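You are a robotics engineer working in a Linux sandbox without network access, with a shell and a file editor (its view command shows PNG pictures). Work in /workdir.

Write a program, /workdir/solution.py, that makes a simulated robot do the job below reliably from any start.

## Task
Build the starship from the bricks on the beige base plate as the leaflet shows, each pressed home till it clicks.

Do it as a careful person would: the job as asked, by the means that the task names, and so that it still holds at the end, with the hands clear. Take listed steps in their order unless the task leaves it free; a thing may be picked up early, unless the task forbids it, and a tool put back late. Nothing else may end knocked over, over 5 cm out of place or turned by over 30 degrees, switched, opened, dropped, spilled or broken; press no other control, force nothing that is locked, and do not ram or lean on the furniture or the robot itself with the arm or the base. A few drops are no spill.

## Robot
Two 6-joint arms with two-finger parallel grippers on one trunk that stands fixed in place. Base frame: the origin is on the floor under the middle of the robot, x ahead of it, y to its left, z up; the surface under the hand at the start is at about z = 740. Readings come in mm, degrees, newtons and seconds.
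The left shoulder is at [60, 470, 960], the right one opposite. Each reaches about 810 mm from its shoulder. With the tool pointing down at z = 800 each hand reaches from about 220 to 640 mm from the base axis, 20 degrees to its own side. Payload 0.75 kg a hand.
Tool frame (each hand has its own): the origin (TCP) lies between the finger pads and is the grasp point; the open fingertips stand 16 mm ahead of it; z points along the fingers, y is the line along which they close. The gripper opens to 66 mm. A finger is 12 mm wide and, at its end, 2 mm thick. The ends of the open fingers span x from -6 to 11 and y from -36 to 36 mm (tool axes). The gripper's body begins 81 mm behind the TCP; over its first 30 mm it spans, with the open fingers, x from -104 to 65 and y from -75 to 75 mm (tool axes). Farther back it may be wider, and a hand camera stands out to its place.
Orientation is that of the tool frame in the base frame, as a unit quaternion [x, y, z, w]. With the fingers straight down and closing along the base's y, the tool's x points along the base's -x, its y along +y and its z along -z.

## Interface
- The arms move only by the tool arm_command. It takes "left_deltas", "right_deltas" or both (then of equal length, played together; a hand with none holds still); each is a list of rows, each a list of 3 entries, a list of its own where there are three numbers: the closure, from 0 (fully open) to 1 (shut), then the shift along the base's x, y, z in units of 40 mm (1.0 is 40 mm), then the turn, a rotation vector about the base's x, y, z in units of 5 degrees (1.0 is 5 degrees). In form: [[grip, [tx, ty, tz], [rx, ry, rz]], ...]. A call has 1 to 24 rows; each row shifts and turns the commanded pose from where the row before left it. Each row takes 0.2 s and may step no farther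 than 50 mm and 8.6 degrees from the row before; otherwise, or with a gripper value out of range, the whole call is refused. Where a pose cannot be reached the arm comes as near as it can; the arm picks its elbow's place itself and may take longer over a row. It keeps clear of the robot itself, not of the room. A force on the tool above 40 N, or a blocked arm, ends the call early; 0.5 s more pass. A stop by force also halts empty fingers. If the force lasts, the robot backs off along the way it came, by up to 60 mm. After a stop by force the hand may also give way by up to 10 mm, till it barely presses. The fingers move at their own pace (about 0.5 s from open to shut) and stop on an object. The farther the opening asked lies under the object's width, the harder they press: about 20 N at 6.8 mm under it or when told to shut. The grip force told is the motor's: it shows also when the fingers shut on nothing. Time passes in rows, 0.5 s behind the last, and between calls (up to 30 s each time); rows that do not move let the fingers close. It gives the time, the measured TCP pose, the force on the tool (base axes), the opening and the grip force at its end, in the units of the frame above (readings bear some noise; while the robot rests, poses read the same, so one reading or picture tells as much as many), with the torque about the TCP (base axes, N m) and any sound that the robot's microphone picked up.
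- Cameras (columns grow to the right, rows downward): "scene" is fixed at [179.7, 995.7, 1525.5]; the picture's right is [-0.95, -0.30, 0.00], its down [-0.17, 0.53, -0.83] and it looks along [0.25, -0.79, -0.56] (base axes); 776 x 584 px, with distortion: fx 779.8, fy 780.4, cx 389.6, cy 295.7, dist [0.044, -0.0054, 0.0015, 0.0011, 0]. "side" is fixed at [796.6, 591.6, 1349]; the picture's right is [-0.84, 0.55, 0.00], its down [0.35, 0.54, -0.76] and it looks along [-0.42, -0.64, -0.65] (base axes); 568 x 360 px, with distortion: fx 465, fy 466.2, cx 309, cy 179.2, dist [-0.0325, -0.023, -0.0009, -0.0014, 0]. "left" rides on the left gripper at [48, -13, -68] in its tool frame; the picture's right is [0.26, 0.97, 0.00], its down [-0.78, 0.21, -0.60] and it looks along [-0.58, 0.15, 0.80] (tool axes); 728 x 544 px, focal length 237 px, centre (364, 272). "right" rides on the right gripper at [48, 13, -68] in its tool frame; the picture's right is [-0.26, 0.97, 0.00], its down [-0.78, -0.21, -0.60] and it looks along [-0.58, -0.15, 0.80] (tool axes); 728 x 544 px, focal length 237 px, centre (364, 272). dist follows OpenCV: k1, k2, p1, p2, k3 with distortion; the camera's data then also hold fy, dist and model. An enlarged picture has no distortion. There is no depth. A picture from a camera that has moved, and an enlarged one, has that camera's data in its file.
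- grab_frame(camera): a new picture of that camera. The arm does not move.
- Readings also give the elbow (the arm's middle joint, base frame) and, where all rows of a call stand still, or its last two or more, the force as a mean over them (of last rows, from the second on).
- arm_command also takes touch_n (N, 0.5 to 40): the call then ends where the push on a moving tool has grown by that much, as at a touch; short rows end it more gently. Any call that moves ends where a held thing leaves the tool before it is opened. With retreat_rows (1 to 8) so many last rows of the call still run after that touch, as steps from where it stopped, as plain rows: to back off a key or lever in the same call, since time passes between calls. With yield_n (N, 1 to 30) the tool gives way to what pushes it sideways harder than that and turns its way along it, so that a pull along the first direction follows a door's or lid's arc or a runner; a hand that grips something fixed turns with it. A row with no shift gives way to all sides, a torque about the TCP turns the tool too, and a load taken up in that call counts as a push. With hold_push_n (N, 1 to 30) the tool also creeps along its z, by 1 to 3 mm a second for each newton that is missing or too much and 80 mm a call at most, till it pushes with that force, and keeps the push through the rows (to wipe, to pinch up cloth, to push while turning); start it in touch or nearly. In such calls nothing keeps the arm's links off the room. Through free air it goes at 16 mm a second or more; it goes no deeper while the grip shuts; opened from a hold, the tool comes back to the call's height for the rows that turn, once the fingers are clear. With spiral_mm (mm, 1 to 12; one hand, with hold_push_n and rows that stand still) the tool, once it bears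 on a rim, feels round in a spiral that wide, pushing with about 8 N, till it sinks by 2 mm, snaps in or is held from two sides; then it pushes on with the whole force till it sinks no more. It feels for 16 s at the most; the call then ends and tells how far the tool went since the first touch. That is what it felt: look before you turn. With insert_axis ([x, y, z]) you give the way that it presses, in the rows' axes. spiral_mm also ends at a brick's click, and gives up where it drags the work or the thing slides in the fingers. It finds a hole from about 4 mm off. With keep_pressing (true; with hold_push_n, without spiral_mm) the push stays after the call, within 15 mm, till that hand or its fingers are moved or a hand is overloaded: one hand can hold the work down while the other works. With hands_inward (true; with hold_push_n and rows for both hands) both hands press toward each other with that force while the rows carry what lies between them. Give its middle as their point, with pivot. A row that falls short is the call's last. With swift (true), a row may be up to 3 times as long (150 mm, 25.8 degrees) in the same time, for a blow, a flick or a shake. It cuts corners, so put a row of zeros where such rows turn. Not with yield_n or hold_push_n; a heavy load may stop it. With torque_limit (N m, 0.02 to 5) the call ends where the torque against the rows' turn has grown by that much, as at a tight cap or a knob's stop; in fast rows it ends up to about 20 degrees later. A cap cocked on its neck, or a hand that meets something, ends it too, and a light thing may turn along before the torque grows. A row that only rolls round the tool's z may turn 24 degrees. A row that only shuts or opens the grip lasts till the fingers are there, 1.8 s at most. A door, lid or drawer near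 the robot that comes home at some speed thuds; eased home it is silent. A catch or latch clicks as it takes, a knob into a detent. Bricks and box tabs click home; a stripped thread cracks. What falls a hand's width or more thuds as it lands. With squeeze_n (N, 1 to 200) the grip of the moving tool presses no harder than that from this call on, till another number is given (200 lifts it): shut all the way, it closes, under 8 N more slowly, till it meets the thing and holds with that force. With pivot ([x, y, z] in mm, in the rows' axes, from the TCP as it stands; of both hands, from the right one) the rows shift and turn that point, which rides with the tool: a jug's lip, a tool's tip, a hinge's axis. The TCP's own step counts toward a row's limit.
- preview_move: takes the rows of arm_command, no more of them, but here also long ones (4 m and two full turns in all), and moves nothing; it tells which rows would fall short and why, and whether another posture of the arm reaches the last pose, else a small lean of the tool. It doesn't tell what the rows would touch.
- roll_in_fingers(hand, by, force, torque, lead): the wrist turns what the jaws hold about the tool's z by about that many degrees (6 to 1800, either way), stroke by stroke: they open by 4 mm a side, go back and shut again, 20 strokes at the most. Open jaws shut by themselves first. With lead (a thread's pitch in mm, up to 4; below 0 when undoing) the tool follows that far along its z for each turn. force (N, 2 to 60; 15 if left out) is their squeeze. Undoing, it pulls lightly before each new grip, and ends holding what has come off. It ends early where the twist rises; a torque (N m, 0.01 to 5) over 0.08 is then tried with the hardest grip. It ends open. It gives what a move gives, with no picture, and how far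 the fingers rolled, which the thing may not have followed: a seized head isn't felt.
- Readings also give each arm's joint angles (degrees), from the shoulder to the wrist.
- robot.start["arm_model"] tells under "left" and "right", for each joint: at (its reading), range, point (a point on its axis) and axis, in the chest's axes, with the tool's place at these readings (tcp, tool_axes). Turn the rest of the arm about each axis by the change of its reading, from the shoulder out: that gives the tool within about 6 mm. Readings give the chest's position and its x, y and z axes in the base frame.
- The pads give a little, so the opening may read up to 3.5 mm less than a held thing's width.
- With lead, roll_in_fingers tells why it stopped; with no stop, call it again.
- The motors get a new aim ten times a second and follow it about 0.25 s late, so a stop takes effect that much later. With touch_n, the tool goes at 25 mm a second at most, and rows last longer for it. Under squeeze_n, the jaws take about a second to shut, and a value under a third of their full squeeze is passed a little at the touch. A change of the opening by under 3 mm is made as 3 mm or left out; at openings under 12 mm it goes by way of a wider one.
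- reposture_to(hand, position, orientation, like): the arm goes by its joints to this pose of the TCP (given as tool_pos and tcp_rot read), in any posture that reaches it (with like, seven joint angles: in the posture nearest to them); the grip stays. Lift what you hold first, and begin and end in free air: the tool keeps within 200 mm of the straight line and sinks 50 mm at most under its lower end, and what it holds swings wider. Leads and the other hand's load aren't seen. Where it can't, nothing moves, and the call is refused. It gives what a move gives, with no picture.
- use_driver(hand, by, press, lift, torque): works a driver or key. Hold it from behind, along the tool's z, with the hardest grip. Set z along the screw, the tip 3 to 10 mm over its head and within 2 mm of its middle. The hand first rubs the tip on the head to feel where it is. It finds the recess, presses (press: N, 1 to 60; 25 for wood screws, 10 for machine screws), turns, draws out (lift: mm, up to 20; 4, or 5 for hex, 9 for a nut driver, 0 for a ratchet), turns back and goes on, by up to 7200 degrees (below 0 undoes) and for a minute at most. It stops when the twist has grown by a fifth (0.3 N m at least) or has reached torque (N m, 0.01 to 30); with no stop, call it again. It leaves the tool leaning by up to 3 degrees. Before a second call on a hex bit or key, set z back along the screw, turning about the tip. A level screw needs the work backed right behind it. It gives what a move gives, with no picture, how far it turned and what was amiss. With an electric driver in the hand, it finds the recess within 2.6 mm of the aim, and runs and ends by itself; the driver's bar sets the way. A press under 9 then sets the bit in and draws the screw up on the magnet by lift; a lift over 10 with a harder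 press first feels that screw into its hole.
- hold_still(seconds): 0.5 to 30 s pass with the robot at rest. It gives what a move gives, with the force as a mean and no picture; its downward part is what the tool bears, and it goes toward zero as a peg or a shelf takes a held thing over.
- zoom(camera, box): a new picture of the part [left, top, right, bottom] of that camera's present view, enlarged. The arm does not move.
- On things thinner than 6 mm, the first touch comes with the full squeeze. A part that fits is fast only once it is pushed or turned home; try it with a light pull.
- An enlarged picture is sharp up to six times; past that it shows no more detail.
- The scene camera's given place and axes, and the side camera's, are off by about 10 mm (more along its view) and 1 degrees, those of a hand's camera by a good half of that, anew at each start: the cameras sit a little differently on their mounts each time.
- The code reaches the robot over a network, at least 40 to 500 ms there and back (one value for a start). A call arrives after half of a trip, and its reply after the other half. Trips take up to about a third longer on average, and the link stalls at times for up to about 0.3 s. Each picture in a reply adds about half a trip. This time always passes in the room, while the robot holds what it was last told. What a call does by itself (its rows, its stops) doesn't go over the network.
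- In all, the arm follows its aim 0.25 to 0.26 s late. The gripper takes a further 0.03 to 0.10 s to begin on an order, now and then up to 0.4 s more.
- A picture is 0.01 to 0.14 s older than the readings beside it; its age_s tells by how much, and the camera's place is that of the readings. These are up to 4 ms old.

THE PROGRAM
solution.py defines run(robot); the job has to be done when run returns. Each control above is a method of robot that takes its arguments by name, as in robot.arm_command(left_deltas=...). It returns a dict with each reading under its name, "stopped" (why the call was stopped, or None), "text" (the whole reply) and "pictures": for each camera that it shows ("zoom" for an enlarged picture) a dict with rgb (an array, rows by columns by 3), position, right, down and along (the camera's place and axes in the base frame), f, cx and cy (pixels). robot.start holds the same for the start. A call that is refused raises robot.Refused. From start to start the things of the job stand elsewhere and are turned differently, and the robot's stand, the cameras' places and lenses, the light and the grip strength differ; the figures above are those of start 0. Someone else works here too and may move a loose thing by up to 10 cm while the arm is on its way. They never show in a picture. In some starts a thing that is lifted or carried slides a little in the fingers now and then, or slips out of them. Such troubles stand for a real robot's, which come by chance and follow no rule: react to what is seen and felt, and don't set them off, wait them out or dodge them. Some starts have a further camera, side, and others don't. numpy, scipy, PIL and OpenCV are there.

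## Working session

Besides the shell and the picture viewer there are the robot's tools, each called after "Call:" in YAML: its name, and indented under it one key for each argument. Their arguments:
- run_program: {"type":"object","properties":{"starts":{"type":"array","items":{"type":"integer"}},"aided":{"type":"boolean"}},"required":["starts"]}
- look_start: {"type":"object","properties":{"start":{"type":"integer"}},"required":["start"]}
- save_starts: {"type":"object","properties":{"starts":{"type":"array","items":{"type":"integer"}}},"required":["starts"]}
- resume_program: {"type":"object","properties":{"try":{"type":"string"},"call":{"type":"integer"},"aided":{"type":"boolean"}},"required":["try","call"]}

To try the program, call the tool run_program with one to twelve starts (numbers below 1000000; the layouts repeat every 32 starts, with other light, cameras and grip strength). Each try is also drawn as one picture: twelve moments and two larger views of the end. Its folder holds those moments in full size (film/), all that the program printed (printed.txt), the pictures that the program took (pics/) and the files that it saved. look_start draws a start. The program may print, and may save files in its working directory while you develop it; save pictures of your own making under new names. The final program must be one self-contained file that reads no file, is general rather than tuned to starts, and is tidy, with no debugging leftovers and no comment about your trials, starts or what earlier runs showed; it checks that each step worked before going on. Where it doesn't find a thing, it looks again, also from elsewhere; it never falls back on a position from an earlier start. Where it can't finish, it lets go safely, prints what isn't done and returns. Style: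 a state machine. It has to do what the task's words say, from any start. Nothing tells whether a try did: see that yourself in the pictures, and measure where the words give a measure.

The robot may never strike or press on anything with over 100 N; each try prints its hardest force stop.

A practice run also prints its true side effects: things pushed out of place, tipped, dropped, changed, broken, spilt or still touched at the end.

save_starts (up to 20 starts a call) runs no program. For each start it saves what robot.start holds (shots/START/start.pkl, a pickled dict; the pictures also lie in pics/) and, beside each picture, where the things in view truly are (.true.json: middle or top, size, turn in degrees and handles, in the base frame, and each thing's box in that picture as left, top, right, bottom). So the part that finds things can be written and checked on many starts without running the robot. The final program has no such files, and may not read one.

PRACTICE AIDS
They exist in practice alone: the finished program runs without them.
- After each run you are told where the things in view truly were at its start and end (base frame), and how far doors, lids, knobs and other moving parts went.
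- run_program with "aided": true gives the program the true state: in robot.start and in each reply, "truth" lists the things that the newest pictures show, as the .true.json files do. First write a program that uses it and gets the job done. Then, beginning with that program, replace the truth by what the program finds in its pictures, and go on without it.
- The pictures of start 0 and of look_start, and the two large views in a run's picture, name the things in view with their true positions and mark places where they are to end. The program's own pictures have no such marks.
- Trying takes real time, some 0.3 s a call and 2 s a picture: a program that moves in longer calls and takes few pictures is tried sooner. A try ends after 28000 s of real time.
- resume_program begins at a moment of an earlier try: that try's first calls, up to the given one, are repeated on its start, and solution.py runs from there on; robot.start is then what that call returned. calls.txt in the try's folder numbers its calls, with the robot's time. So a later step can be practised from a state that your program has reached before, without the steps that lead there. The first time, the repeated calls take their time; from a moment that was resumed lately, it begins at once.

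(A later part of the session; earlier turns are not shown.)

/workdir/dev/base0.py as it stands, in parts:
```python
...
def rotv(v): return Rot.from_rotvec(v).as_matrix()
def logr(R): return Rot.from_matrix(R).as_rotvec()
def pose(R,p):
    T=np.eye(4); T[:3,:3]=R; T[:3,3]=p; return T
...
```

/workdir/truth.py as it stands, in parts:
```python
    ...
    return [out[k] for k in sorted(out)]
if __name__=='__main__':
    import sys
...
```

Call:
run_program:
  starts: [6,7,12]
  aided: true

```text
start 6: the program ran to its end; ended at 37 s after 52 calls; force stops 0; side effects: none; picture: runs/005_start6/film.png
truly, at the start (base frame, mm): beige base plate middle [462.0, -41.0, 751.0], turned -88.0 degrees; dark grey two-by-four brick middle [351.0, 30.0, 755.0], turned 168.0 degrees; dark grey two-by-four brick middle [304.0, -25.0, 746.0], turned 137.0 degrees; white two-by-three sloped brick middle [282.0, -96.0, 746.0], turned -95.0 degrees; white two-by-four brick middle [429.0, -128.0, 755.0], turned 148.0 degrees; white two-by-four brick middle [577.0, -314.0, 755.0], turned 68.0 degrees; red two-by-two sloped brick middle [429.0, 124.0, 755.0], turned -92.0 degrees; red two-by-two sloped brick middle [569.0, -98.0, 755.0], turned 144.0 degrees; grey two-by-six brick middle [500.0, -217.0, 755.0], turned 46.0 degrees; grey two-by-six brick middle [488.0, 145.0, 755.0], turned 2.0 degrees; black two-by-two brick middle [427.0, 171.0, 755.0], turned -90.0 degrees; white two-by-three brick middle [425.0, -338.0, 755.0], turned -131.0 degrees; white two-by-two sloped brick middle [297.0, 237.0, 746.0], turned -52.0 degrees; black round brick middle [446.0, -421.0, 746.0], turned 35.0 degrees; black round brick middle [480.0, 188.0, 755.0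], turned 95.0 degrees; red two-by-four brick middle [515.0, 318.0, 746.0], turned -69.0 degrees
truly, at the end (base frame, mm): beige base plate middle [462.0, -41.0, 751.0], turned -88.0 degrees; dark grey two-by-four brick middle [351.0, 30.0, 755.0], turned 168.0 degrees; dark grey two-by-four brick middle [304.0, -25.0, 746.0], turned 137.0 degrees; white two-by-three sloped brick middle [282.0, -96.0, 746.0], turned -95.0 degrees; white two-by-four brick middle [429.0, -128.0, 755.0], turned 148.0 degrees; white two-by-four brick middle [577.0, -314.0, 755.0], turned 68.0 degrees; red two-by-two sloped brick middle [429.0, 124.0, 755.0], turned -92.0 degrees; red two-by-two sloped brick middle [569.0, -98.0, 755.0], turned 144.0 degrees; grey two-by-six brick middle [500.0, -217.0, 755.0], turned 46.0 degrees; grey two-by-six brick middle [488.0, 145.0, 755.0], turned 2.0 degrees; black two-by-two brick middle [427.0, 171.0, 755.0], turned -90.0 degrees; white two-by-three brick middle [425.0, -338.0, 755.0], turned -131.0 degrees; white two-by-two sloped brick middle [297.0, 237.0, 746.0], turned -52.0 degrees; black round brick middle [446.0, -421.0, 746.0], turned 35.0 degrees; black round brick middle [480.0, 188.0, 755.0], turned 95.0 degrees; red two-by-four brick middle [515.0, 318.0, 746.0], turned -69.0 degrees
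.7 pos [458.5 -42.8 786.5] err [-3.5 -1.8 -8.5] [-0.1   1.21 -0.09] F [4.8, 5.6, -0.4] w 25.8 0.0 q [46.7, 52.5, 0.0, 59.3, 1.0, 59.1, -0.5] None {} dt 0.52
pic step 1 -1 dt 0.47
step 2 1 t 26.6 pos [458.7 -43.1 786.4] err [-3.3 -2.1 -9.6] [-0.1   1.21 -0.09] F [2.9, 2.8, -0.3] w 25.8 0.0 q [46.7, 52.5, 0.0, 59.4, 1.0, 59.1, -0.5] None {} dt 0.55
step 2 1 t 27.3 pos [458.7 -43.2 786.4] err [ -3.3  -2.2 -10.6] [-0.1   1.21 -0.09] F [4.6, 5.1, -1.3] w 25.8 0.0 q [46.7, 52.5, 0.0, 59.4, 1.0, 59.1, -0.5] None {} dt 0.49
step 2 1 t 28.1 pos [457.9 -43.8 785.4] err [ -4.1  -2.8 -12.6] [-0.25  1.27 -0.1 ] F [4.1, 4.5, -2.1] w 25.8 0.1 q [46.7, 52.5, 0.0, 59.6, 1.0, 59.1, -0.5] None {} dt 0.74
step 2 1 t 28.9 pos [457.8 -43.8 785.4] err [ -4.2  -2.8 -13.6] [-0.25  1.27 -0.1 ] F [4.6, 4.7, -1.0] w 25.8 0.0 q [46.7, 52.4, 0.0, 59.6, 1.0, 59.1, -0.5] None {} dt 0.53
step 2 1 t 29.6 pos [457.7 -44.  785.5] err [ -4.3  -3.  -14.5] [-0.3   1.38 -0.14] F [4.3, 4.4, -2.5] w 25.8 0.0 q [46.7, 52.4, 0.0, 59.6, 1.0, 59.2, -0.5] None {} dt 0.47
step 2 1 t 30.4 pos [457.4 -44.8 785.6] err [ -4.6  -3.8 -15.4] [-0.49  1.55 -0.14] F [1.8, 2.0, -2.2] w 25.8 0.1 q [46.7, 52.4, 0.0, 59.6, 1.0, 59.4, -0.5] None {} dt 0.51
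pic step 2 1 dt 0.47
step 2 -1 t 31.3 pos [457.5 -44.7 785.9] err [ -4.5  -3.7 -14.1] [-0.49  1.55 -0.14] F [0.1, -0.6, -2.0] w 25.8 0.0 q [46.7, 52.4, 0.0, 59.6, 1.0, 59.5, -0.5] None {} dt 0.54
step 2 -1 t 32.0 pos [457.6 -44.7 786.1] err [ -4.4  -3.7 -12.9] [-0.49  1.55 -0.14] F [3.1, 3.5, -1.8] w 25.8 0.1 q [46.7, 52.4, 0.0, 59.6, 1.0, 59.5, -0.5] None {} dt 0.50
step 2 -1 t 32.8 pos [457.5 -44.7 786.3] err [ -4.5  -3.7 -11.7] [-0.49  1.55 -0.14] F [3.3, 3.6, -1.3] w 25.8 0.2 q [46.7, 52.4, 0.0, 59.6, 1.0, 59.5, -0.5] None {} dt 0.47
step 2 -1 t 33.5 pos [457.9 -44.3 786.5] err [ -4.1  -3.3 -10.5] [-0.3   1.38 -0.14] F [2.3, 2.3, -1.1] w 25.8 0.1 q [46.7, 52.4, 0.0, 59.6, 1.0, 59.3, -0.5] None {} dt 0.69
step 2 -1 t 34.3 pos [458.  -44.2 786.6] err [-4.  -3.2 -9.4] [-0.29  1.37 -0.09] F [2.4, 2.5, -0.9] w 25.8 0.1 q [46.6, 52.3, 0.0, 59.6, 1.0, 59.2, -0.5] None {} dt 0.47
step 2 -1 t 35.1 pos [458.6 -43.7 786.7] err [-3.4 -2.7 -8.3] [-0.1   1.21 -0.09] F [4.6, 4.1, -0.8] w 25.8 0.0 q [46.6, 52.3, 0.0, 59.6, 1.0, 59.0, -0.5] None {} dt 0.48
pic step 2 -1 dt 0.45
shut t 36.8 pos [458.8 -43.9 786.8] err [-3.2 -2.9 -8.2] [-0.1   1.21 -0.09] F [-1.4, -0.5, -1.4] w 0.0 26.0 q [46.6, 52.3, 0.0, 59.6, 0.9, 59.0, -0.5] None {} dt 0.89
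pic shut dt 0.42
1798537961.5350118

start 7: the program ran to its end; ended at 44 s after 52 calls; force stops 0; side effects: none; picture: runs/005_start7/film.png
truly, at the start (base frame, mm): beige base plate middle [462.0, -40.0, 751.0], turned -88.0 degrees; dark grey two-by-four brick middle [293.0, 98.0, 746.0], turned -68.0 degrees; dark grey two-by-four brick middle [482.0, 48.0, 755.0], turned -172.0 degrees; white two-by-three sloped brick middle [523.0, -229.0, 755.0], turned -148.0 degrees; white two-by-four brick middle [586.0, -395.0, 746.0], turned 37.0 degrees; white two-by-four brick middle [350.0, -77.0, 755.0], turned -169.0 degrees; red two-by-two sloped brick middle [449.0, 121.0, 755.0], turned 10.0 degrees; red two-by-two sloped brick middle [377.0, -21.0, 755.0], turned -19.0 degrees; grey two-by-six brick middle [516.0, -426.0, 746.0], turned -175.0 degrees; grey two-by-six brick middle [483.0, 120.0, 755.0], turned 87.0 degrees; black two-by-two brick middle [415.0, 162.0, 755.0], turned -124.0 degrees; white two-by-three brick middle [346.0, -133.0, 755.0], turned 18.0 degrees; white two-by-two sloped brick middle [487.0, 356.0, 746.0], turned 112.0 degrees; black round brick middle [460.0, -281.0, 755.0], turned 156.0 degrees; black round brick middle [480.0, 188.0, 755.0], turned 95.0 degrees; red two-by-four brick middle [422.0, 352.0, 746.0], turned 6.0 degrees
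truly, at the end (base frame, mm): beige base plate middle [495.0, -78.0, 751.0], turned -88.0 degrees; dark grey two-by-four brick middle [293.0, 98.0, 746.0], turned -68.0 degrees; dark grey two-by-four brick middle [482.0, 48.0, 755.0], turned -172.0 degrees; white two-by-three sloped brick middle [523.0, -229.0, 755.0], turned -148.0 degrees; white two-by-four brick middle [586.0, -395.0, 746.0], turned 37.0 degrees; white two-by-four brick middle [350.0, -77.0, 755.0], turned -169.0 degrees; red two-by-two sloped brick middle [449.0, 121.0, 755.0], turned 10.0 degrees; red two-by-two sloped brick middle [377.0, -21.0, 755.0], turned -19.0 degrees; grey two-by-six brick middle [516.0, -426.0, 746.0], turned -175.0 degrees; grey two-by-six brick middle [483.0, 120.0, 755.0], turned 87.0 degrees; black two-by-two brick middle [415.0, 162.0, 755.0], turned -124.0 degrees; white two-by-three brick middle [346.0, -133.0, 755.0], turned 18.0 degrees; white two-by-two sloped brick middle [487.0, 356.0, 746.0], turned 112.0 degrees; black round brick middle [460.0, -281.0, 755.0], turned 156.0 degrees; black round brick middle [480.0, 188.0, 755.0], turned 95.0 degrees; red two-by-four brick middle [422.0, 352.0, 746.0], turned 6.0 degrees
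46.1 780.7] err [ -6.2  -6.1 -14.3] [-0.66  1.58  0.2 ] F [6.1, 6.0, -2.1] w 26.0 0.0 q [46.7, 52.6, 0.0, 60.2, 0.9, 58.9, -0.7] None {} dt 0.58
pic step 1 -1 dt 0.54
step 2 1 t 31.9 pos [455.8 -46.3 780.9] err [ -6.2  -6.3 -15.1] [-0.66  1.59  0.04] F [2.8, 4.8, -1.5] w 26.0 0.0 q [46.7, 52.6, 0.0, 60.3, 0.9, 58.9, -0.7] None {} dt 0.72
step 2 1 t 32.8 pos [455.9 -46.3 781.1] err [ -6.1  -6.3 -15.9] [-0.66  1.59  0.04] F [2.0, 2.9, -1.7] w 26.0 0.1 q [46.7, 52.5, 0.0, 60.3, 0.9, 58.9, -0.7] None {} dt 0.60
step 2 1 t 33.7 pos [455.5 -46.4 781.5] err [ -6.5  -6.4 -16.5] [-0.81  1.65  0.04] F [2.6, 1.9, -2.7] w 26.0 0.0 q [46.7, 52.5, 0.0, 60.3, 0.9, 59.0, -0.7] None {} dt 0.61
step 2 1 t 34.6 pos [454.9 -46.9 781.9] err [ -7.1  -6.9 -17.1] [-1.    1.81  0.04] F [-0.5, -0.6, -3.0] w 26.0 0.0 q [46.7, 52.5, 0.0, 60.2, 0.9, 59.4, -0.7] None {} dt 0.87
step 2 1 t 35.5 pos [455.2 -46.8 782.8] err [ -6.8  -6.8 -17.2] [-1.    1.81  0.04] F [-0.3, -1.4, -2.1] w 26.0 0.1 q [46.7, 52.5, 0.0, 60.1, 0.9, 59.5, -0.7] None {} dt 0.60
step 2 1 t 36.3 pos [455.5 -46.6 783.6] err [ -6.5  -6.6 -17.4] [-1.    1.81  0.04] F [-0.8, -0.5, -2.8] w 26.0 0.0 q [46.7, 52.4, 0.0, 59.9, 0.9, 59.7, -0.7] None {} dt 0.57
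pic step 2 1 dt 0.55
step 2 -1 t 37.5 pos [455.7 -46.4 784.1] err [ -6.3  -6.4 -15.9] [-0.9   1.86  0.05] F [2.8, 3.0, -2.4] w 26.0 0.0 q [46.7, 52.4, 0.0, 59.9, 0.9, 59.7, -0.7] None {} dt 0.61
step 2 -1 t 38.4 pos [455.6 -46.2 784.5] err [ -6.4  -6.2 -14.5] [-0.9   1.86  0.05] F [2.4, 2.8, -1.3] w 26.0 0.1 q [46.7, 52.4, 0.0, 59.9, 0.9, 59.7, -0.7] None {} dt 0.58
step 2 -1 t 39.2 pos [455.7 -46.1 784.8] err [ -6.3  -6.1 -13.2] [-0.85  1.75  0.04] F [1.8, 2.2, -1.5] w 26.0 0.0 q [46.7, 52.4, 0.0, 59.9, 0.9, 59.6, -0.7] None {} dt 0.58
step 2 -1 t 40.1 pos [456.1 -45.7 785. ] err [ -5.9  -5.7 -12. ] [-0.81  1.65  0.04] F [1.5, 1.0, -1.3] w 26.0 0.1 q [46.7, 52.4, 0.0, 59.9, 0.9, 59.5, -0.7] None {} dt 0.82
step 2 -1 t 41.0 pos [456.9 -45.2 785.1] err [ -5.1  -5.2 -10.9] [-0.61  1.48  0.04] F [4.6, 3.5, -1.0] w 26.0 0.1 q [46.7, 52.4, 0.0, 59.8, 0.9, 59.2, -0.7] None {} dt 0.49
step 2 -1 t 41.9 pos [457.  -45.2 785.1] err [-5.  -5.2 -9.9] [-0.46  1.42  0.05] F [3.5, 2.4, -1.5] w 26.0 0.1 q [46.7, 52.3, 0.0, 59.9, 0.9, 59.2, -0.7] None {} dt 0.48
pic step 2 -1 dt 0.54
shut t 43.8 pos [456.8 -45.5 783.6] err [ -5.2  -5.5 -11.4] [-0.53  1.26  0.18] F [1.6, 1.9, -1.0] w 0.0 16.2 q [46.7, 52.3, 0.0, 60.3, 0.8, 58.7, -0.7] None {} dt 0.94
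pic shut dt 0.57
1798537969.2158446

start 12: the program ran to its end; ended at 38 s after 52 calls; force stops 0; side effects: none; picture: runs/005_start12/film.png
truly, at the start (base frame, mm): beige base plate middle [465.0, -85.0, 751.0], turned -88.0 degrees; dark grey two-by-four brick middle [344.0, -347.0, 755.0], turned 79.0 degrees; dark grey two-by-four brick middle [333.0, -401.0, 751.0], turned -114.0 degrees; white two-by-three sloped brick middle [302.0, -292.0, 746.0], turned 145.0 degrees; white two-by-four brick middle [287.0, -25.0, 746.0], turned -10.0 degrees; white two-by-four brick middle [463.0, -460.0, 746.0], turned 119.0 degrees; red two-by-two sloped brick middle [432.0, 79.0, 755.0], turned -92.0 degrees; red two-by-two sloped brick middle [373.0, -423.0, 743.0], turned 146.0 degrees; grey two-by-six brick middle [584.0, -133.0, 755.0], turned 153.0 degrees; grey two-by-six brick middle [494.0, 69.0, 755.0], turned -25.0 degrees; black two-by-two brick middle [441.0, 113.0, 755.0], turned 162.0 degrees; white two-by-three brick middle [590.0, -313.0, 755.0], turned -131.0 degrees; white two-by-two sloped brick middle [440.0, 270.0, 746.0], turned 13.0 degrees; black round brick middle [375.0, -63.0, 755.0], turned 69.0 degrees; black round brick middle [510.0, 111.0, 755.0], turned -100.0 degrees; red two-by-four brick middle [351.0, -8.0, 755.0], turned -165.0 degrees
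truly, at the end (base frame, mm): beige base plate middle [465.0, -85.0, 751.0], turned -88.0 degrees; dark grey two-by-four brick middle [344.0, -347.0, 755.0], turned 79.0 degrees; dark grey two-by-four brick middle [333.0, -401.0, 751.0], turned -114.0 degrees; white two-by-three sloped brick middle [302.0, -292.0, 746.0], turned 145.0 degrees; white two-by-four brick middle [287.0, -25.0, 746.0], turned -10.0 degrees; white two-by-four brick middle [463.0, -460.0, 746.0], turned 119.0 degrees; red two-by-two sloped brick middle [432.0, 79.0, 755.0], turned -92.0 degrees; red two-by-two sloped brick middle [373.0, -423.0, 743.0], turned 146.0 degrees; grey two-by-six brick middle [584.0, -133.0, 755.0], turned 153.0 degrees; grey two-by-six brick middle [494.0, 69.0, 755.0], turned -25.0 degrees; black two-by-two brick middle [441.0, 113.0, 755.0], turned 162.0 degrees; white two-by-three brick middle [590.0, -313.0, 755.0], turned -131.0 degrees; white two-by-two sloped brick middle [440.0, 270.0, 746.0], turned 13.0 degrees; black round brick middle [375.0, -63.0, 755.0], turned 69.0 degrees; black round brick middle [510.0, 111.0, 755.0], turned -100.0 degrees; red two-by-four brick middle [351.0, -8.0, 755.0], turned -165.0 degrees
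 71.1, 1.4, 53.6, -1.1] None {} dt 0.55
step 1 -1 t 26.1 pos [461.6 -86.2 790.4] err [-3.4 -1.2 -4.6] [0.27 1.33 0.26] F [2.3, 3.5, -0.8] w 26.0 0.0 q [43.3, 46.0, 0.0, 71.4, 1.4, 53.5, -1.2] None {} dt 0.55
pic step 1 -1 dt 0.65
step 2 1 t 27.0 pos [461.6 -86.4 790.3] err [-3.4 -1.4 -5.7] [0.27 1.33 0.26] F [1.3, 0.6, -0.7] w 26.0 0.0 q [43.3, 46.0, 0.0, 71.4, 1.4, 53.5, -1.2] None {} dt 0.57
step 2 1 t 27.8 pos [461.7 -86.5 790.3] err [-3.3 -1.5 -6.7] [0.27 1.33 0.26] F [1.4, 0.8, -0.6] w 26.0 0.0 q [43.3, 46.0, 0.0, 71.4, 1.4, 53.5, -1.2] None {} dt 0.58
step 2 1 t 28.6 pos [461.7 -86.6 790.3] err [-3.3 -1.6 -7.7] [0.27 1.33 0.26] F [1.1, 1.8, -1.2] w 26.0 0.1 q [43.3, 46.0, 0.0, 71.4, 1.4, 53.5, -1.2] None {} dt 0.77
step 2 1 t 29.3 pos [460.8 -87.3 789.4] err [-4.2 -2.3 -9.6] [0.08 1.5  0.26] F [3.5, 4.6, -2.5] w 26.0 0.0 q [43.3, 46.0, 0.0, 71.6, 1.4, 53.5, -1.2] None {} dt 0.58
step 2 1 t 30.1 pos [460.6 -87.5 789.3] err [ -4.4  -2.5 -10.7] [0.08 1.5  0.26] F [4.4, 4.6, -2.1] w 26.0 0.0 q [43.3, 46.0, 0.0, 71.7, 1.4, 53.5, -1.2] None {} dt 0.56
step 2 1 t 30.9 pos [459.7 -88.2 789.2] err [ -5.3  -3.2 -11.8] [-0.11  1.68  0.21] F [2.0, 0.5, -2.4] w 26.0 0.1 q [43.3, 46.0, 0.0, 71.7, 1.4, 53.8, -1.2] None {} dt 0.49
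pic step 2 1 dt 0.59
step 2 -1 t 31.8 pos [459.8 -88.2 789.5] err [ -5.2  -3.2 -10.5] [-0.11  1.68  0.21] F [1.6, 1.8, -1.8] w 26.0 0.1 q [43.3, 45.9, 0.0, 71.7, 1.4, 53.8, -1.2] None {} dt 0.51
step 2 -1 t 32.6 pos [459.9 -88.1 789.6] err [-5.1 -3.1 -9.4] [-0.11  1.68  0.21] F [3.8, 3.6, -1.1] w 26.0 0.1 q [43.2, 45.9, 0.0, 71.7, 1.4, 53.7, -1.2] None {} dt 0.48
step 2 -1 t 33.3 pos [460.1 -88.  789.7] err [-4.9 -3.  -8.3] [0.04 1.61 0.26] F [3.4, 4.2, -0.7] w 26.0 0.0 q [43.2, 45.9, 0.0, 71.7, 1.4, 53.6, -1.2] None {} dt 0.50
step 2 -1 t 34.1 pos [460.5 -87.8 789.7] err [-4.5 -2.8 -7.3] [0.04 1.61 0.26] F [3.5, 2.3, -0.6] w 26.0 0.1 q [43.2, 45.9, 0.0, 71.7, 1.4, 53.6, -1.3] None {} dt 0.71
step 2 -1 t 34.9 pos [460.8 -87.6 789.8] err [-4.2 -2.6 -6.2] [0.08 1.5  0.26] F [1.8, 1.3, 0.7] w 26.0 0.1 q [43.2, 45.9, 0.0, 71.7, 1.4, 53.4, -1.3] None {} dt 0.46
step 2 -1 t 35.7 pos [460.9 -87.5 789.8] err [-4.1 -2.5 -5.2] [0.08 1.5  0.26] F [1.0, 1.2, -0.3] w 26.0 0.0 q [43.2, 45.9, 0.0, 71.7, 1.4, 53.4, -1.3] None {} dt 0.48
pic step 2 -1 dt 0.57
shut t 37.4 pos [461.2 -87.8 789.9] err [-3.8 -2.8 -5.1] [0.12 1.39 0.25] F [-1.5, -0.7, 0.0] w 0.0 24.3 q [43.2, 45.9, 0.0, 71.7, 1.4, 53.4, -1.3] None {} dt 1.00
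pic shut dt 0.54
1798537963.4844985
```

```bash
cd /workdir; ls runs; cut -c1-260 runs/005_start6/printed.txt; for f in runs/00[5-7]*/printed.txt; do head -1 $f; tail -1 $f; done
```

```text
003_start6
004_start6
005_start12
005_start6
005_start7
cpu 0.10438370704650879 1798537931.885344
left away t 1.9 pos [ 301.4  326.6 1003. ] err [ 1.4 -3.4  3. ] [-0.34 -0.11  0.11] F [3.9, -2.4, 0.2] w 66.1 0.2 q [30.6, -13.7, 0.0, 115.8, 0.2, 77.8, 30.6] None {} dt 1.10
above t 4.0 pos [458.2 -46.  826.8] err [-3.8 -5.  -3.2] [-0.27  0.76 -0.13] F [-6.6, -6.1, 0.6] w 66.1 0.0 q [46.7, 48.3, 0.0, 59.5, 0.4, 63.0, -0.2] None {} dt 1.34
pic above dt 0.54
zero t 4.8 pos [458.9 -45.4 826.4] err [-3.1 -4.4 -3.6] [-0.12  0.7  -0.12] F [-6.5, -6.0, 0.1] w 66.1 0.0 q [46.7, 48.5, 0.0, 59.1, 0.4, 63.0, -0.3] None {} dt 0.41
zero t 5.6 pos [459.  -45.3 826.5] err [-3.  -4.3 -3.5] [-0.12  0.7  -0.12] F [-5.0, -5.5, 0.7] w 66.1 0.1 q [46.7, 48.5, 0.0, 59.1, 0.4, 63.0, -0.3] None {} dt 0.42
low t 6.8 pos [460.5 -41.8 796.8] err [-1.5 -0.8  1.8] [ 0.54  0.61 -0.09] F [-1.0, -0.4, 0.9] w 25.8 0.0 q [46.7, 51.4, 0.0, 59.6, 0.9, 59.1, -0.4] None {} dt 1.02
pic low dt 0.44
pic low dt 0.40
step 0 1 t 7.8 pos [460.4 -42.5 795.2] err [-2.6 -1.5  0.2] [0.38 0.66 0.05] F [-1.6, -2.7, 1.9] w 25.8 0.0 q [46.6, 51.5, 0.0, 59.6, 0.9, 59.1, -0.6] None {} dt 0.50
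step 0 1 t 8.6 pos [460.4 -43.1 793.2] err [-3.6 -2.1 -1.8] [0.33 0.77 0.01] F [-5.4, -5.5, 0.9] w 25.8 0.1 q [46.6, 51.7, 0.0, 59.6, 0.9, 59.1, -0.6] None {} dt 0.52
step 0 1 t 9.3 pos [460.9 -43.5 792.1] err [-4.1 -2.5 -2.9] [0.29 0.88 0.02] F [-5.1, -6.2, 0.9] w 25.8 0.0 q [46.5, 51.9, 0.0, 59.5, 0.9, 59.1, -0.7] None {} dt 0.56
step 0 1 t 10.1 pos [462.1 -43.7 791.9] err [-3.9 -2.7 -3.1] [0.29 0.88 0.02] F [-7.0, -6.0, 1.2] w 25.8 0.0 q [46.4, 52.1, 0.0, 59.2, 0.9, 59.2, -0.8] None {} dt 0.57
step 0 1 t 10.9 pos [462.5 -44.  791.9] err [-4.5 -3.  -3.1] [0.29 0.88 0.02] F [-4.5, -6.1, 0.8] w 25.8 0.2 q [46.3, 52.1, 0.0, 59.1, 0.9, 59.2, -0.9] None {} dt 0.55
step 0 1 t 11.6 pos [463.6 -43.2 792.4] err [-4.4 -2.2 -2.6] [0.29 0.88 0.02] F [-6.0, -6.7, 0.0] w 25.8 0.1 q [46.3, 52.3, 0.0, 58.5, 1.0, 59.6, -0.9] None {} dt 0.77
pic step 0 1 dt 0.45
step 0 -1 t 12.5 pos [463.6 -43.2 792.4] err [-3.4 -2.2 -2.6] [0.29 0.88 0.02] F [-2.4, -2.5, 0.6] w 25.8 0.0 q [46.3, 52.3, 0.0, 58.5, 1.0, 59.6, -0.9] None {} dt 0.52
step 0 -1 t 13.2 pos [463.7 -43.2 792.3] err [-2.3 -2.2 -2.7] [0.29 0.88 0.02] F [-0.4, -0.1, 0.3] w 25.8 0.0 q [46.3, 52.4, 0.0, 58.5, 1.0, 59.6, -0.9] None {} dt 0.53
step 0 -1 t 14.0 pos [463.6 -43.2 792.2] err [-1.4 -2.2 -2.8] [0.29 0.88 0.02] F [-0.8, -0.7, 1.6] w 25.8 0.1 q [46.3, 52.4, 0.0, 58.5, 1.0, 59.6, -0.9] None {} dt 0.55
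step 0 -1 t 14.8 pos [463.6 -43.1 791.6] err [-0.4 -2.1 -3.4] [0.29 0.88 0.02] F [3.0, 2.2, 0.5] w 25.8 0.0 q [46.3, 52.4, 0.0, 58.6, 1.0, 59.4, -0.9] None {} dt 0.53
step 0 -1 t 15.6 pos [462.1 -44.  789.8] err [-0.9 -3.  -5.2] [ 0.1   1.05 -0.09] F [2.5, 3.6, 0.4] w 25.8 0.1 q [46.4, 52.4, 0.0, 59.0, 1.0, 59.3, -0.9] None {} dt 0.56
step 0 -1 t 16.3 pos [460.8 -44.4 788.4] err [-1.2 -3.4 -6.6] [-0.05  1.1  -0.09] F [3.5, 3.8, -1.0] w 25.8 0.1 q [46.4, 52.4, 0.0, 59.3, 1.0, 59.2, -0.8] None {} dt 0.57
pic step 0 -1 dt 0.68
step 1 1 t 17.2 pos [460.3 -44.  788.3] err [-1.7 -4.  -6.7] [-0.05  1.1  -0.09] F [2.7, 3.2, -0.3] w 25.8 0.1 q [46.5, 52.3, 0.0, 59.3, 1.0, 59.2, -0.7] None {} dt 0.61
step 1 1 t 17.9 pos [459.7 -43.4 788.2] err [-2.3 -4.4 -6.8] [-0.05  1.1  -0.09] F [-2.7, -3.7, 1.2] w 25.8 0.0 q [46.6, 52.3, 0.0, 59.3, 1.0, 59.2, -0.6] None {} dt 0.52
step 1 1 t 18.7 pos [458.9 -42.4 788.1] err [-3.1 -4.4 -6.9] [-0.05  1.1  -0.09] F [-3.2, -3.2, 0.5] w 25.8 0.0 q [46.7, 52.4, 0.0, 59.3, 1.0, 59.2, -0.5] None {} dt 0.51
step 1 1 t 19.5 pos [458.9 -42.  788.5] err [-3.1 -5.  -6.5] [-0.   1.  -0.1] F [-5.6, -5.8, 0.3] w 25.8 0.1 q [46.7, 52.4, 0.0, 59.2, 1.0, 59.2, -0.5] None {} dt 0.51
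step 1 1 t 20.2 pos [460.1 -40.5 791. ] err [-1.9 -4.5 -4. ] [ 0.3   0.88 -0.09] F [-5.5, -5.6, 0.1] w 25.8 0.0 q [46.7, 52.4, 0.0, 58.7, 1.0, 59.4, -0.4] None {} dt 0.54
step 1 1 t 21.0 pos [460.1 -39.1 792. ] err [-1.9 -4.1 -3. ] [ 0.3   0.88 -0.09] F [-5.4, -6.3, 1.2] w 25.8 0.1 q [46.8, 52.5, 0.0, 58.3, 1.0, 59.6, -0.3] None {} dt 0.53
pic step 1 1 dt 0.50
step 1 -1 t 21.9 pos [460.2 -39.1 792. ] err [-1.8 -3.1 -3. ] [ 0.4   0.93 -0.08] F [-3.1, -4.1, 1.6] w 25.8 0.1 q [46.9, 52.5, 0.0, 58.3, 1.0, 59.6, -0.3] None {} dt 0.49
step 1 -1 t 22.6 pos [460.2 -39.  791.9] err [-1.8 -2.  -3.1] [ 0.4   0.93 -0.08] F [-1.0, -1.8, 1.0] w 25.8 0.1 q [46.9, 52.5, 0.0, 58.3, 1.0, 59.6, -0.3] None {} dt 0.71
step 1 -1 t 23.4 pos [460.2 -39.1 791.8] err [-1.8 -1.1 -3.2] [ 0.3   0.88 -0.09] F [2.0, 0.6, 0.5] w 25.8 0.0 q [46.9, 52.5, 0.0, 58.3, 1.0, 59.6, -0.3] None {} dt 0.47
step 1 -1 t 24.2 pos [459.1 -40.3 789.4] err [-2.9 -1.3 -5.6] [ 0.1   1.05 -0.09] F [4.4, 3.6, -0.6] w 25.8 0.1 q [46.8, 52.5, 0.0, 58.8, 1.0, 59.3, -0.3] None {} dt 0.49
step 1 -1 t 24.9 pos [459.7 -41.  789. ] err [-2.3 -1.  -6. ] [ 0.1   1.05 -0.09] F [3.0, 3.9, 0.9] w 25.8 0.1 q [46.8, 52.5, 0.0, 58.8, 1.0, 59.3, -0.4] None {} dt 0.52
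step 1 -1 t 25.7 pos [458.5 -42.8 786.5] err [-3.5 -1.8 -8.5] [-0.1   1.21 -0.09] F [4.8, 5.6, -0.4] w 25.8 0.0 q [46.7, 52.5, 0.0, 59.3, 1.0, 59.1, -0.5] None {} dt 0.52
pic step 1 -1 dt 0.47
step 2 1 t 26.6 pos [458.7 -43.1 786.4] err [-3.3 -2.1 -9.6] [-0.1   1.21 -0.09] F [2.9, 2.8, -0.3] w 25.8 0.0 q [46.7, 52.5, 0.0, 59.4, 1.0, 59.1, -0.5] None {} dt 0.55
step 2 1 t 27.3 pos [458.7 -43.2 786.4] err [ -3.3  -2.2 -10.6] [-0.1   1.21 -0.09] F [4.6, 5.1, -1.3] w 25.8 0.0 q [46.7, 52.5, 0.0, 59.4, 1.0, 59.1, -0.5] None {} dt 0.49
step 2 1 t 28.1 pos [457.9 -43.8 785.4] err [ -4.1  -2.8 -12.6] [-0.25  1.27 -0.1 ] F [4.1, 4.5, -2.1] w 25.8 0.1 q [46.7, 52.5, 0.0, 59.6, 1.0, 59.1, -0.5] None {} dt 0.74
step 2 1 t 28.9 pos [457.8 -43.8 785.4] err [ -4.2  -2.8 -13.6] [-0.25  1.27 -0.1 ] F [4.6, 4.7, -1.0] w 25.8 0.0 q [46.7, 52.4, 0.0, 59.6, 1.0, 59.1, -0.5] None {} dt 0.53
step 2 1 t 29.6 pos [457.7 -44.  785.5] err [ -4.3  -3.  -14.5] [-0.3   1.38 -0.14] F [4.3, 4.4, -2.5] w 25.8 0.0 q [46.7, 52.4, 0.0, 59.6, 1.0, 59.2, -0.5] None {} dt 0.47
step 2 1 t 30.4 pos [457.4 -44.8 785.6] err [ -4.6  -3.8 -15.4] [-0.49  1.55 -0.14] F [1.8, 2.0, -2.2] w 25.8 0.1 q [46.7, 52.4, 0.0, 59.6, 1.0, 59.4, -0.5] None {} dt 0.51
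pic step 2 1 dt 0.47
step 2 -1 t 31.3 pos [457.5 -44.7 785.9] err [ -4.5  -3.7 -14.1] [-0.49  1.55 -0.14] F [0.1, -0.6, -2.0] w 25.8 0.0 q [46.7, 52.4, 0.0, 59.6, 1.0, 59.5, -0.5] None {} dt 0.54
step 2 -1 t 32.0 pos [457.6 -44.7 786.1] err [ -4.4  -3.7 -12.9] [-0.49  1.55 -0.14] F [3.1, 3.5, -1.8] w 25.8 0.1 q [46.7, 52.4, 0.0, 59.6, 1.0, 59.5, -0.5] None {} dt 0.50
step 2 -1 t 32.8 pos [457.5 -44.7 786.3] err [ -4.5  -3.7 -11.7] [-0.49  1.55 -0.14] F [3.3, 3.6, -1.3] w 25.8 0.2 q [46.7, 52.4, 0.0, 59.6, 1.0, 59.5, -0.5] None {} dt 0.47
step 2 -1 t 33.5 pos [457.9 -44.3 786.5] err [ -4.1  -3.3 -10.5] [-0.3   1.38 -0.14] F [2.3, 2.3, -1.1] w 25.8 0.1 q [46.7, 52.4, 0.0, 59.6, 1.0, 59.3, -0.5] None {} dt 0.69
step 2 -1 t 34.3 pos [458.  -44.2 786.6] err [-4.  -3.2 -9.4] [-0.29  1.37 -0.09] F [2.4, 2.5, -0.9] w 25.8 0.1 q [46.6, 52.3, 0.0, 59.6, 1.0, 59.2, -0.5] None {} dt 0.47
step 2 -1 t 35.1 pos [458.6 -43.7 786.7] err [-3.4 -2.7 -8.3] [-0.1   1.21 -0.09] F [4.6, 4.1, -0.8] w 25.8 0.0 q [46.6, 52.3, 0.0, 59.6, 1.0, 59.0, -0.5] None {} dt 0.48
pic step 2 -1 dt 0.45
shut t 36.8 pos [458.8 -43.9 786.8] err [-3.2 -2.9 -8.2] [-0.1   1.21 -0.09] F [-1.4, -0.5, -1.4] w 0.0 26.0 q [46.6, 52.3, 0.0, 59.6, 0.9, 59.0, -0.5] None {} dt 0.89
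pic shut dt 0.42
1798537961.5350118
cpu 0.07102179527282715 1798537932.1623857
1798537963.4844985
cpu 0.10438370704650879 1798537931.885344
1798537961.5350118
cpu 0.09717655181884766 1798537932.8908975
1798537969.2158446
```

```bash
cd /workdir; ls runs/005_start6/pics | grep png | tr '\n' ' '; cat > dev/mont.py <<'E'
import sys, cv2, numpy as np
def mont(ims,out,cols=2,scale=1.0,labels=None):
    ims=[cv2.imread(i) if isinstance(i,str) else i for i in ims]
    h=max(i.shape[0] for i in ims); w=max(i.shape[1] for i in ims)
    h=int(h*scale); w=int(w*scale)
    rows=(len(ims)+cols-1)//cols
    W=np.zeros((rows*h,cols*w,3),np.uint8)
    for k,i in enumerate(ims):
        i=cv2.resize(i,None,fx=scale,fy=scale,interpolation=cv2.INTER_AREA if scale<1 else cv2.INTER_CUBIC)[:h,:w].copy()
        if labels: cv2.putText(i,str(labels[k]),(3,13),0,0.45,(0,0,0),3); cv2.putText(i,str(labels[k]),(3,13),0,0.45,(0,255,255),1)
        W[(k//cols)*h:(k//cols)*h+i.shape[0],(k%cols)*w:(k%cols)*w+i.shape[1]]=i
    cv2.imwrite(out,W)
if __name__=='__main__':
    mont(sys.argv[4:],sys.argv[1],int(sys.argv[2]),float(sys.argv[3]),[f.split('/')[-1] for f in sys.argv[4:]])
E
cd runs/005_start6/pics; python3 ../../../dev/mont.py /tmp/a.png 2 1 003_right.png 007_right.png 008_zoom.png 052_zoom.png
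```

```text
000_left.png 000_right.png 000_scene.png 000_side.png 003_right.png 008_right.png 009_zoom.png 017_zoom.png 025_zoom.png 032_zoom.png 040_zoom.png 048_zoom.png 056_zoom.png 058_zoom.png [ WARN:0@0.018] global loadsave.cpp:275 findDecoder imread_('007_right.png'): can't open/read file: check file path/integrity
[ WARN:0@0.018] global loadsave.cpp:275 findDecoder imread_('008_zoom.png'): can't open/read file: check file path/integrity
[ WARN:0@0.018] global loadsave.cpp:275 findDecoder imread_('052_zoom.png'): can't open/read file: check file path/integrity
Traceback (most recent call last):
  File "/workdir/runs/005_start6/pics/../../../dev/mont.py", line 14, in <module>
    mont(sys.argv[4:],sys.argv[1],int(sys.argv[2]),float(sys.argv[3]),[f.split('/')[-1] for f in sys.argv[4:]])
    ~~~~^^^^^^^^^^^^^^^^^^^^^^^^^^^^^^^^^^^^^^^^^^^^^^^^^^^^^^^^^^^^^^^^^^^^^^^^^^^^^^^^^^^^^^^^^^^^^^^^^^^^^^^
  File "/workdir/runs/005_start6/pics/../../../dev/mont.py", line 4, in mont
    h=max(i.shape[0] for i in ims); w=max(i.shape[1] for i in ims)
  File "/workdir/runs/005_start6/pics/../../../dev/mont.py", line 4, in <genexpr>
    h=max(i.shape[0] for i in ims); w=max(i.shape[1] for i in ims)
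          ^^^^^^^
AttributeError: 'NoneType' object has no attribute 'shape'
```

View /tmp/a.png

```text
The path /tmp/a.png does not exist. Please provide a valid path.
```

```bash
cd /workdir/runs/005_start6/pics; python3 ../../../dev/mont.py /tmp/a.png 2 1 003_right.png 008_right.png 009_zoom.png 058_zoom.png
```

```text
(no output)
```

View /tmp/a.png

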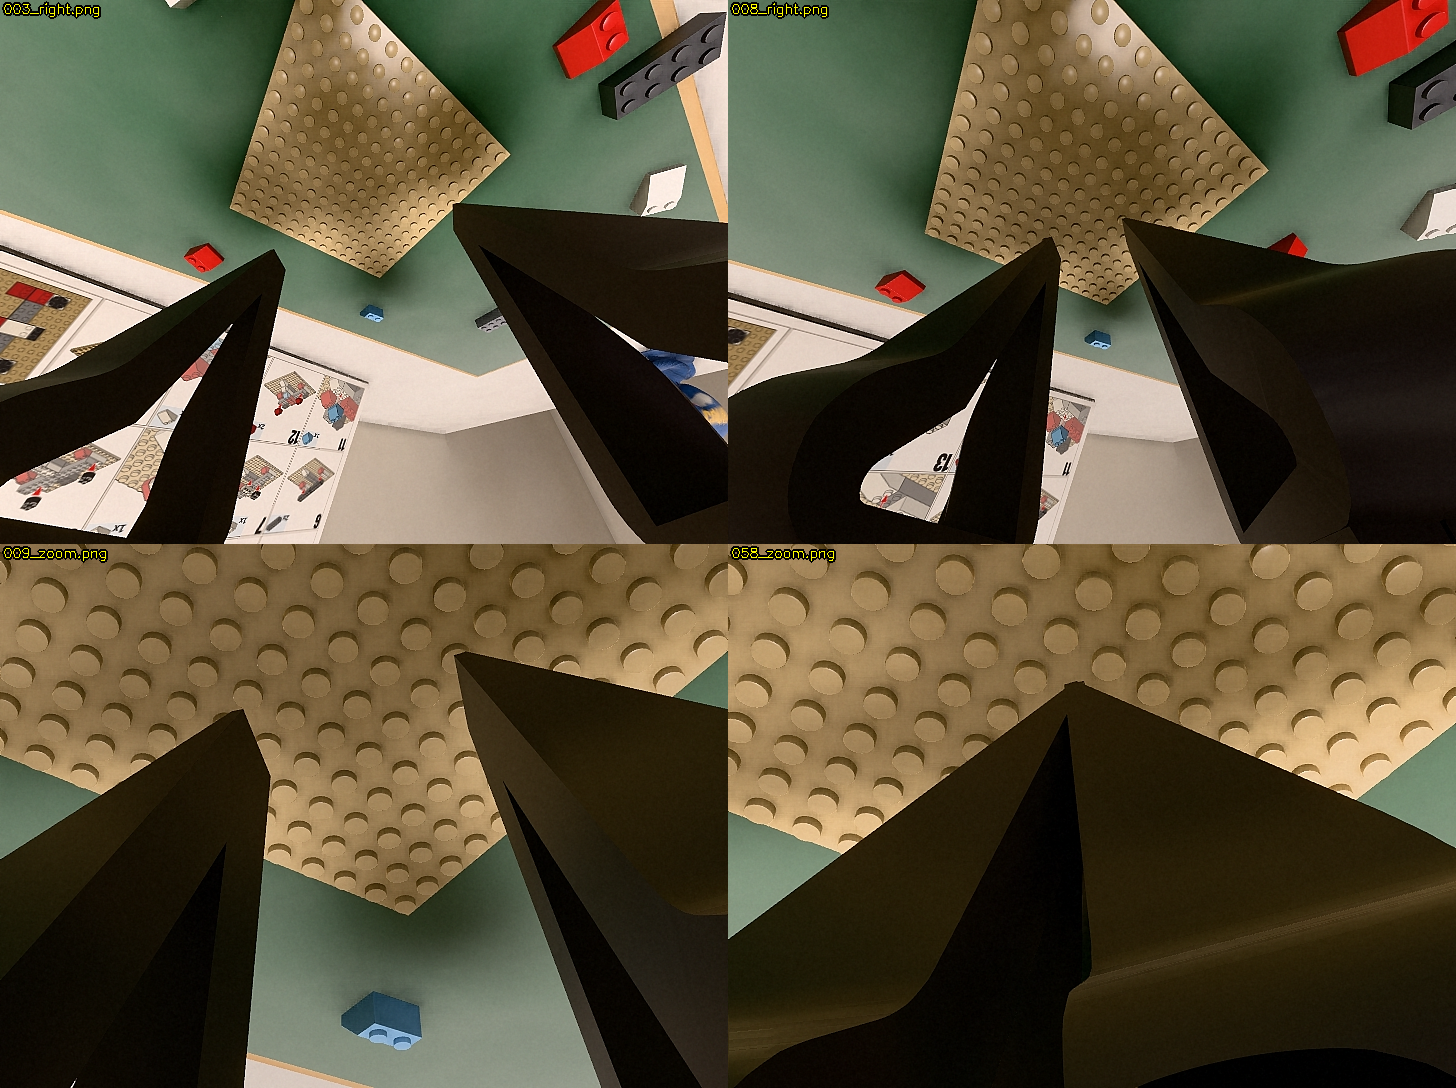

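```bash
cd /workdir; cat > dev/kin0.py <<'E'
class Chain:
    """Forward and inverse kinematics of one arm."""
    USED=[0,1,3,4,5,6]
    def __init__(s,start,side):
        m=start['arm_model'][side]; u=s.USED
        s.at=np.array(m['at'])[u]; s.range=np.array(m['range'])[u]
        s.point=np.array(m['point'])[u]+start['chest position']
        s.axis=np.array(m['axis'])[u]; s.axis/=np.linalg.norm(s.axis,axis=1)[:,None]
        s.home=pose(Rot.from_matrix(np.array(m['tool_axes']).T).as_matrix(),np.add(m['tcp'],start['chest position']))
        s.shoulder,s.elbow,s.wrist=s.point[1],s.point[2],s.point[4]
        s.upper=np.linalg.norm(s.elbow-s.shoulder); s.fore=np.linalg.norm(s.wrist-s.elbow)
        s.wrist_in_tool=s.home[:3,:3].T@(s.wrist-s.home[:3,3])
    def fk(s,q,jac=False):
        T=np.eye(4); cols=[]
        for a,p,d in zip(s.axis,s.point,np.radians(q-s.at)):
            cols.append((T[:3,:3]@a,T[:3,:3]@p+T[:3,3]))
            R=rotv(a*d); T=T@pose(R,p-R@p)
        T=T@s.home
        if not jac: return T
        return T,np.array([np.r_[np.cross(a,T[:3,3]-p)*np.pi/180,a] for a,p in cols]).T
    def solve(s,T,q,n=20):
        q=np.array(q,float)
        for _ in range(n):
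            F,J=s.fk(q,True)
            e=np.r_[T[:3,3]-F[:3,3],np.degrees(logr(T[:3,:3]@F[:3,:3].T))]
            if np.abs(e).max()<1e-3: break
            d=np.linalg.solve(J.T@J+1e-4*np.eye(6),J.T@e); q+=d*min(1,20/np.abs(d).max())
        return q,np.abs(e).max()
E
cat dev/base0.py dev/kin0.py > /tmp/t.py; cat >> /tmp/t.py <<'E'
st=pickle.load(open('shots/6/start.pkl','rb'))
c=Chain(st,'right'); print(c.upper,c.fore,c.wrist_in_tool,c.at)
for L in pickle.load(open('runs/005_start6/right_log.pkl','rb')):
    l=L['last']; q=np.array(l['right_joint angles'])[c.USED]; T=c.fk(q)
    M=pose(Rot.from_quat(l['right_tcp_rot']).as_matrix(),l['right_tool_pos'])
    q2,e=c.solve(M,q); qc,e=c.solve(L['cmd'],q)
    print(T[:3,3]-M[:3,3],np.degrees(logr(T[:3,:3]@M[:3,:3].T)),q2-q,'cmd-q',qc-q, l['chest position'])
    cam=L['cam']; Rc=np.array([cam['right'],cam['down'],cam['along']]).T
print(np.linalg.inv(M)@pose(Rc,cam['position']))
print(L['last']['truth'].__len__())
for s in range(0,32,4):
    st=pickle.load(open(f'shots/{s}/start.pkl','rb'))
    for h in ('left','right'):
        cam=st['pictures'][h]; Rc=np.array([cam['right'],cam['down'],cam['along']]).T
        M=pose(Rot.from_quat(st[h+'_tcp_rot']).as_matrix(),st[h+'_tool_pos']); X=np.linalg.inv(M)@pose(Rc,cam['position'])
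        c=Chain(st,h)
        print(s,h,X[:3,3],X[:3,2]*100,X[:3,0]*100,cam['f'],cam['cx'],c.upper.round(1),c.fore.round(1),c.wrist_in_tool)
E
python3 /tmp/t.py
```

```text
305.8886398675179 299.9502792130723 [  -0.03    0.07 -199.73] [40.86  8.23 89.23 -0.05 83.46 40.62]
[-0.46 -0.33 -0.61] [-0.03  0.02 -0.  ] [-0.01  0.05 -0.22  0.01  0.13 -0.02] cmd-q [ 0.18  0.77 -2.15 -0.41  0.62  0.17] [-0.0, -0.2, 960.0]
[-0.49 -0.01 -0.47] [-0.04 -0.   -0.05] [-0.05  0.02 -0.12  0.05  0.08 -0.11] cmd-q [ 0.18  0.53 -0.78 -0.91  0.18  0.37] [-0.0, -0.2, 960.0]
[-0.49 -0.01 -0.47] [-0.04 -0.   -0.05] [-0.05  0.02 -0.12  0.05  0.08 -0.11] cmd-q [ 0.18  0.53 -0.78 -0.91  0.18  0.37] [-0.0, -0.2, 960.0]
[ 0.22 -0.09  0.45] [ 0.   -0.05 -0.09] [ 0.    0.05 -0.02  0.06  0.01 -0.11] cmd-q [ 0.13  0.63 -1.65 -0.92  0.66  0.38] [-0.0, -0.2, 960.0]
[ 0.08 -0.51 -0.71] [-0.01  0.07  0.01] [ 0.06 -0.04 -0.07 -0.06  0.04  0.09] cmd-q [ 0.48 -0.47 -0.48 -1.01  0.08  0.77] [-0.0, -0.2, 960.0]
[ 0.3  -0.34 -0.11] [ 0.06  0.02 -0.08] [ 0.06  0.02 -0.07 -0.06  0.08  0.  ] cmd-q [ 0.5   0.5  -1.58 -1.09  0.72  0.73] [-0.0, -0.2, 960.0]
[0.18 0.01 0.23] [0.06 0.   0.01] [ 0.03  0.02 -0.   -0.06  0.02  0.06] cmd-q [ 0.18 -0.57 -0.48 -1.01  0.18  0.47] [-0.0, -0.2, 960.0]
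[-0.34  0.31  0.37] [0.09 0.01 0.06] [-0.02  0.08 -0.09 -0.09  0.07  0.08] cmd-q [ 0.18 -1.   -0.96 -1.01  0.59  0.47] [-0.0, -0.2, 960.0]
[ 0.37 -0.27  0.5 ] [ 0.06  0.   -0.09] [ 0.06  0.07 -0.03 -0.05  0.01 -0.02] cmd-q [ 0.28 -0.37 -0.78 -1.01  0.28  0.47] [-0.0, -0.2, 960.0]
[ 0.38 -0.28  0.4 ] [-0.   -0.06 -0.06] [ 0.03  0.06 -0.03  0.06  0.02 -0.05] cmd-q [ 0.28 -0.37 -0.78 -0.91  0.28  0.47] [-0.0, -0.2, 960.0]
[[ -0.26  -0.78  -0.58  48.92]
 [  0.97  -0.21  -0.15  12.35]
 [  0.    -0.6    0.8  -67.62]
 [  0.     0.     0.     1.  ]]
16
0 left [ 48.48 -12.92 -66.96] [-57.68  15.28  80.25] [25.59 96.68 -0.01] 237.2 364.0 305.8 300.0 [  -0.1    -0.06 -199.72]
0 right [ 49.03  12.68 -67.37] [-57.67 -15.32  80.25] [-25.66  96.66   0.01] 237.2 364.0 305.9 299.9 [  -0.04   -0.03 -199.73]
4 left [ 48.   -12.25 -67.33] [-57.62  15.31  80.29] [25.68 96.64  0.  ] 237.2 364.0 305.9 300.0 [  -0.15   -0.01 -199.83]
4 right [ 48.05  13.28 -67.69] [-57.67 -15.34  80.24] [-25.62  96.66   0.06] 237.2 364.0 305.9 299.9 [  -0.07   -0.04 -199.73]
8 left [ 48.31 -13.86 -67.02] [-57.67  15.36  80.23] [25.56 96.68 -0.12] 237.2 364.0 305.8 300.0 [  -0.13   -0.02 -199.73]
8 right [ 48.61  11.65 -67.61] [-57.63 -15.41  80.25] [-25.82  96.61   0.  ] 237.2 364.0 305.9 300.0 [  -0.13    0.02 -199.72]
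12 left [ 47.65 -11.72 -67.05] [-57.55  15.31  80.33] [25.59 96.67 -0.09] 237.2 364.0 305.8 299.9 [  -0.09    0.   -199.82]
12 right [ 47.56  13.47 -67.59] [-57.47 -15.29  80.39] [-25.68  96.65   0.03] 237.2 364.0 305.9 300.1 [  -0.1     0.07 -199.72]
16 left [ 47.12 -13.84 -67.33] [-57.57  15.3   80.32] [25.66 96.65 -0.01] 237.2 364.0 305.9 300.0 [  -0.1    -0.04 -199.83]
16 right [ 47.59  11.58 -67.16] [-57.64 -15.26  80.27] [-25.66  96.65  -0.04] 237.2 364.0 305.9 299.9 [  -0.16    0.02 -199.72]
20 left [ 48.49 -12.55 -67.  ] [-57.68  15.18  80.27] [25.38 96.72 -0.06] 237.2 364.0 305.9 300.0 [  -0.11   -0.04 -199.73]
20 right [ 49.05  13.26 -67.02] [-57.68 -15.45  80.22] [-25.89  96.59  -0.  ] 237.2 364.0 305.9 299.9 [  -0.1     0.01 -199.72]
24 left [ 48.09 -13.35 -67.41] [-57.5   15.35  80.35] [25.62 96.66 -0.13] 237.2 364.0 305.9 300.0 [  -0.07   -0.08 -199.73]
24 right [ 48.68  11.79 -67.45] [-57.65 -15.24  80.28] [-25.69  96.65  -0.09] 237.2 364.0 305.8 300.0 [  -0.06    0.   -199.72]
28 left [ 48.32 -13.04 -67.4 ] [-57.47  15.23  80.41] [25.7  96.64  0.07] 237.2 364.0 305.8 300.0 [  -0.06   -0.01 -199.72]
28 right [ 48.35  11.89 -67.5 ] [-57.65 -15.22  80.27] [-25.49  96.7    0.04] 237.2 364.0 305.9 299.9 [  -0.04   -0.04 -199.82]
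```

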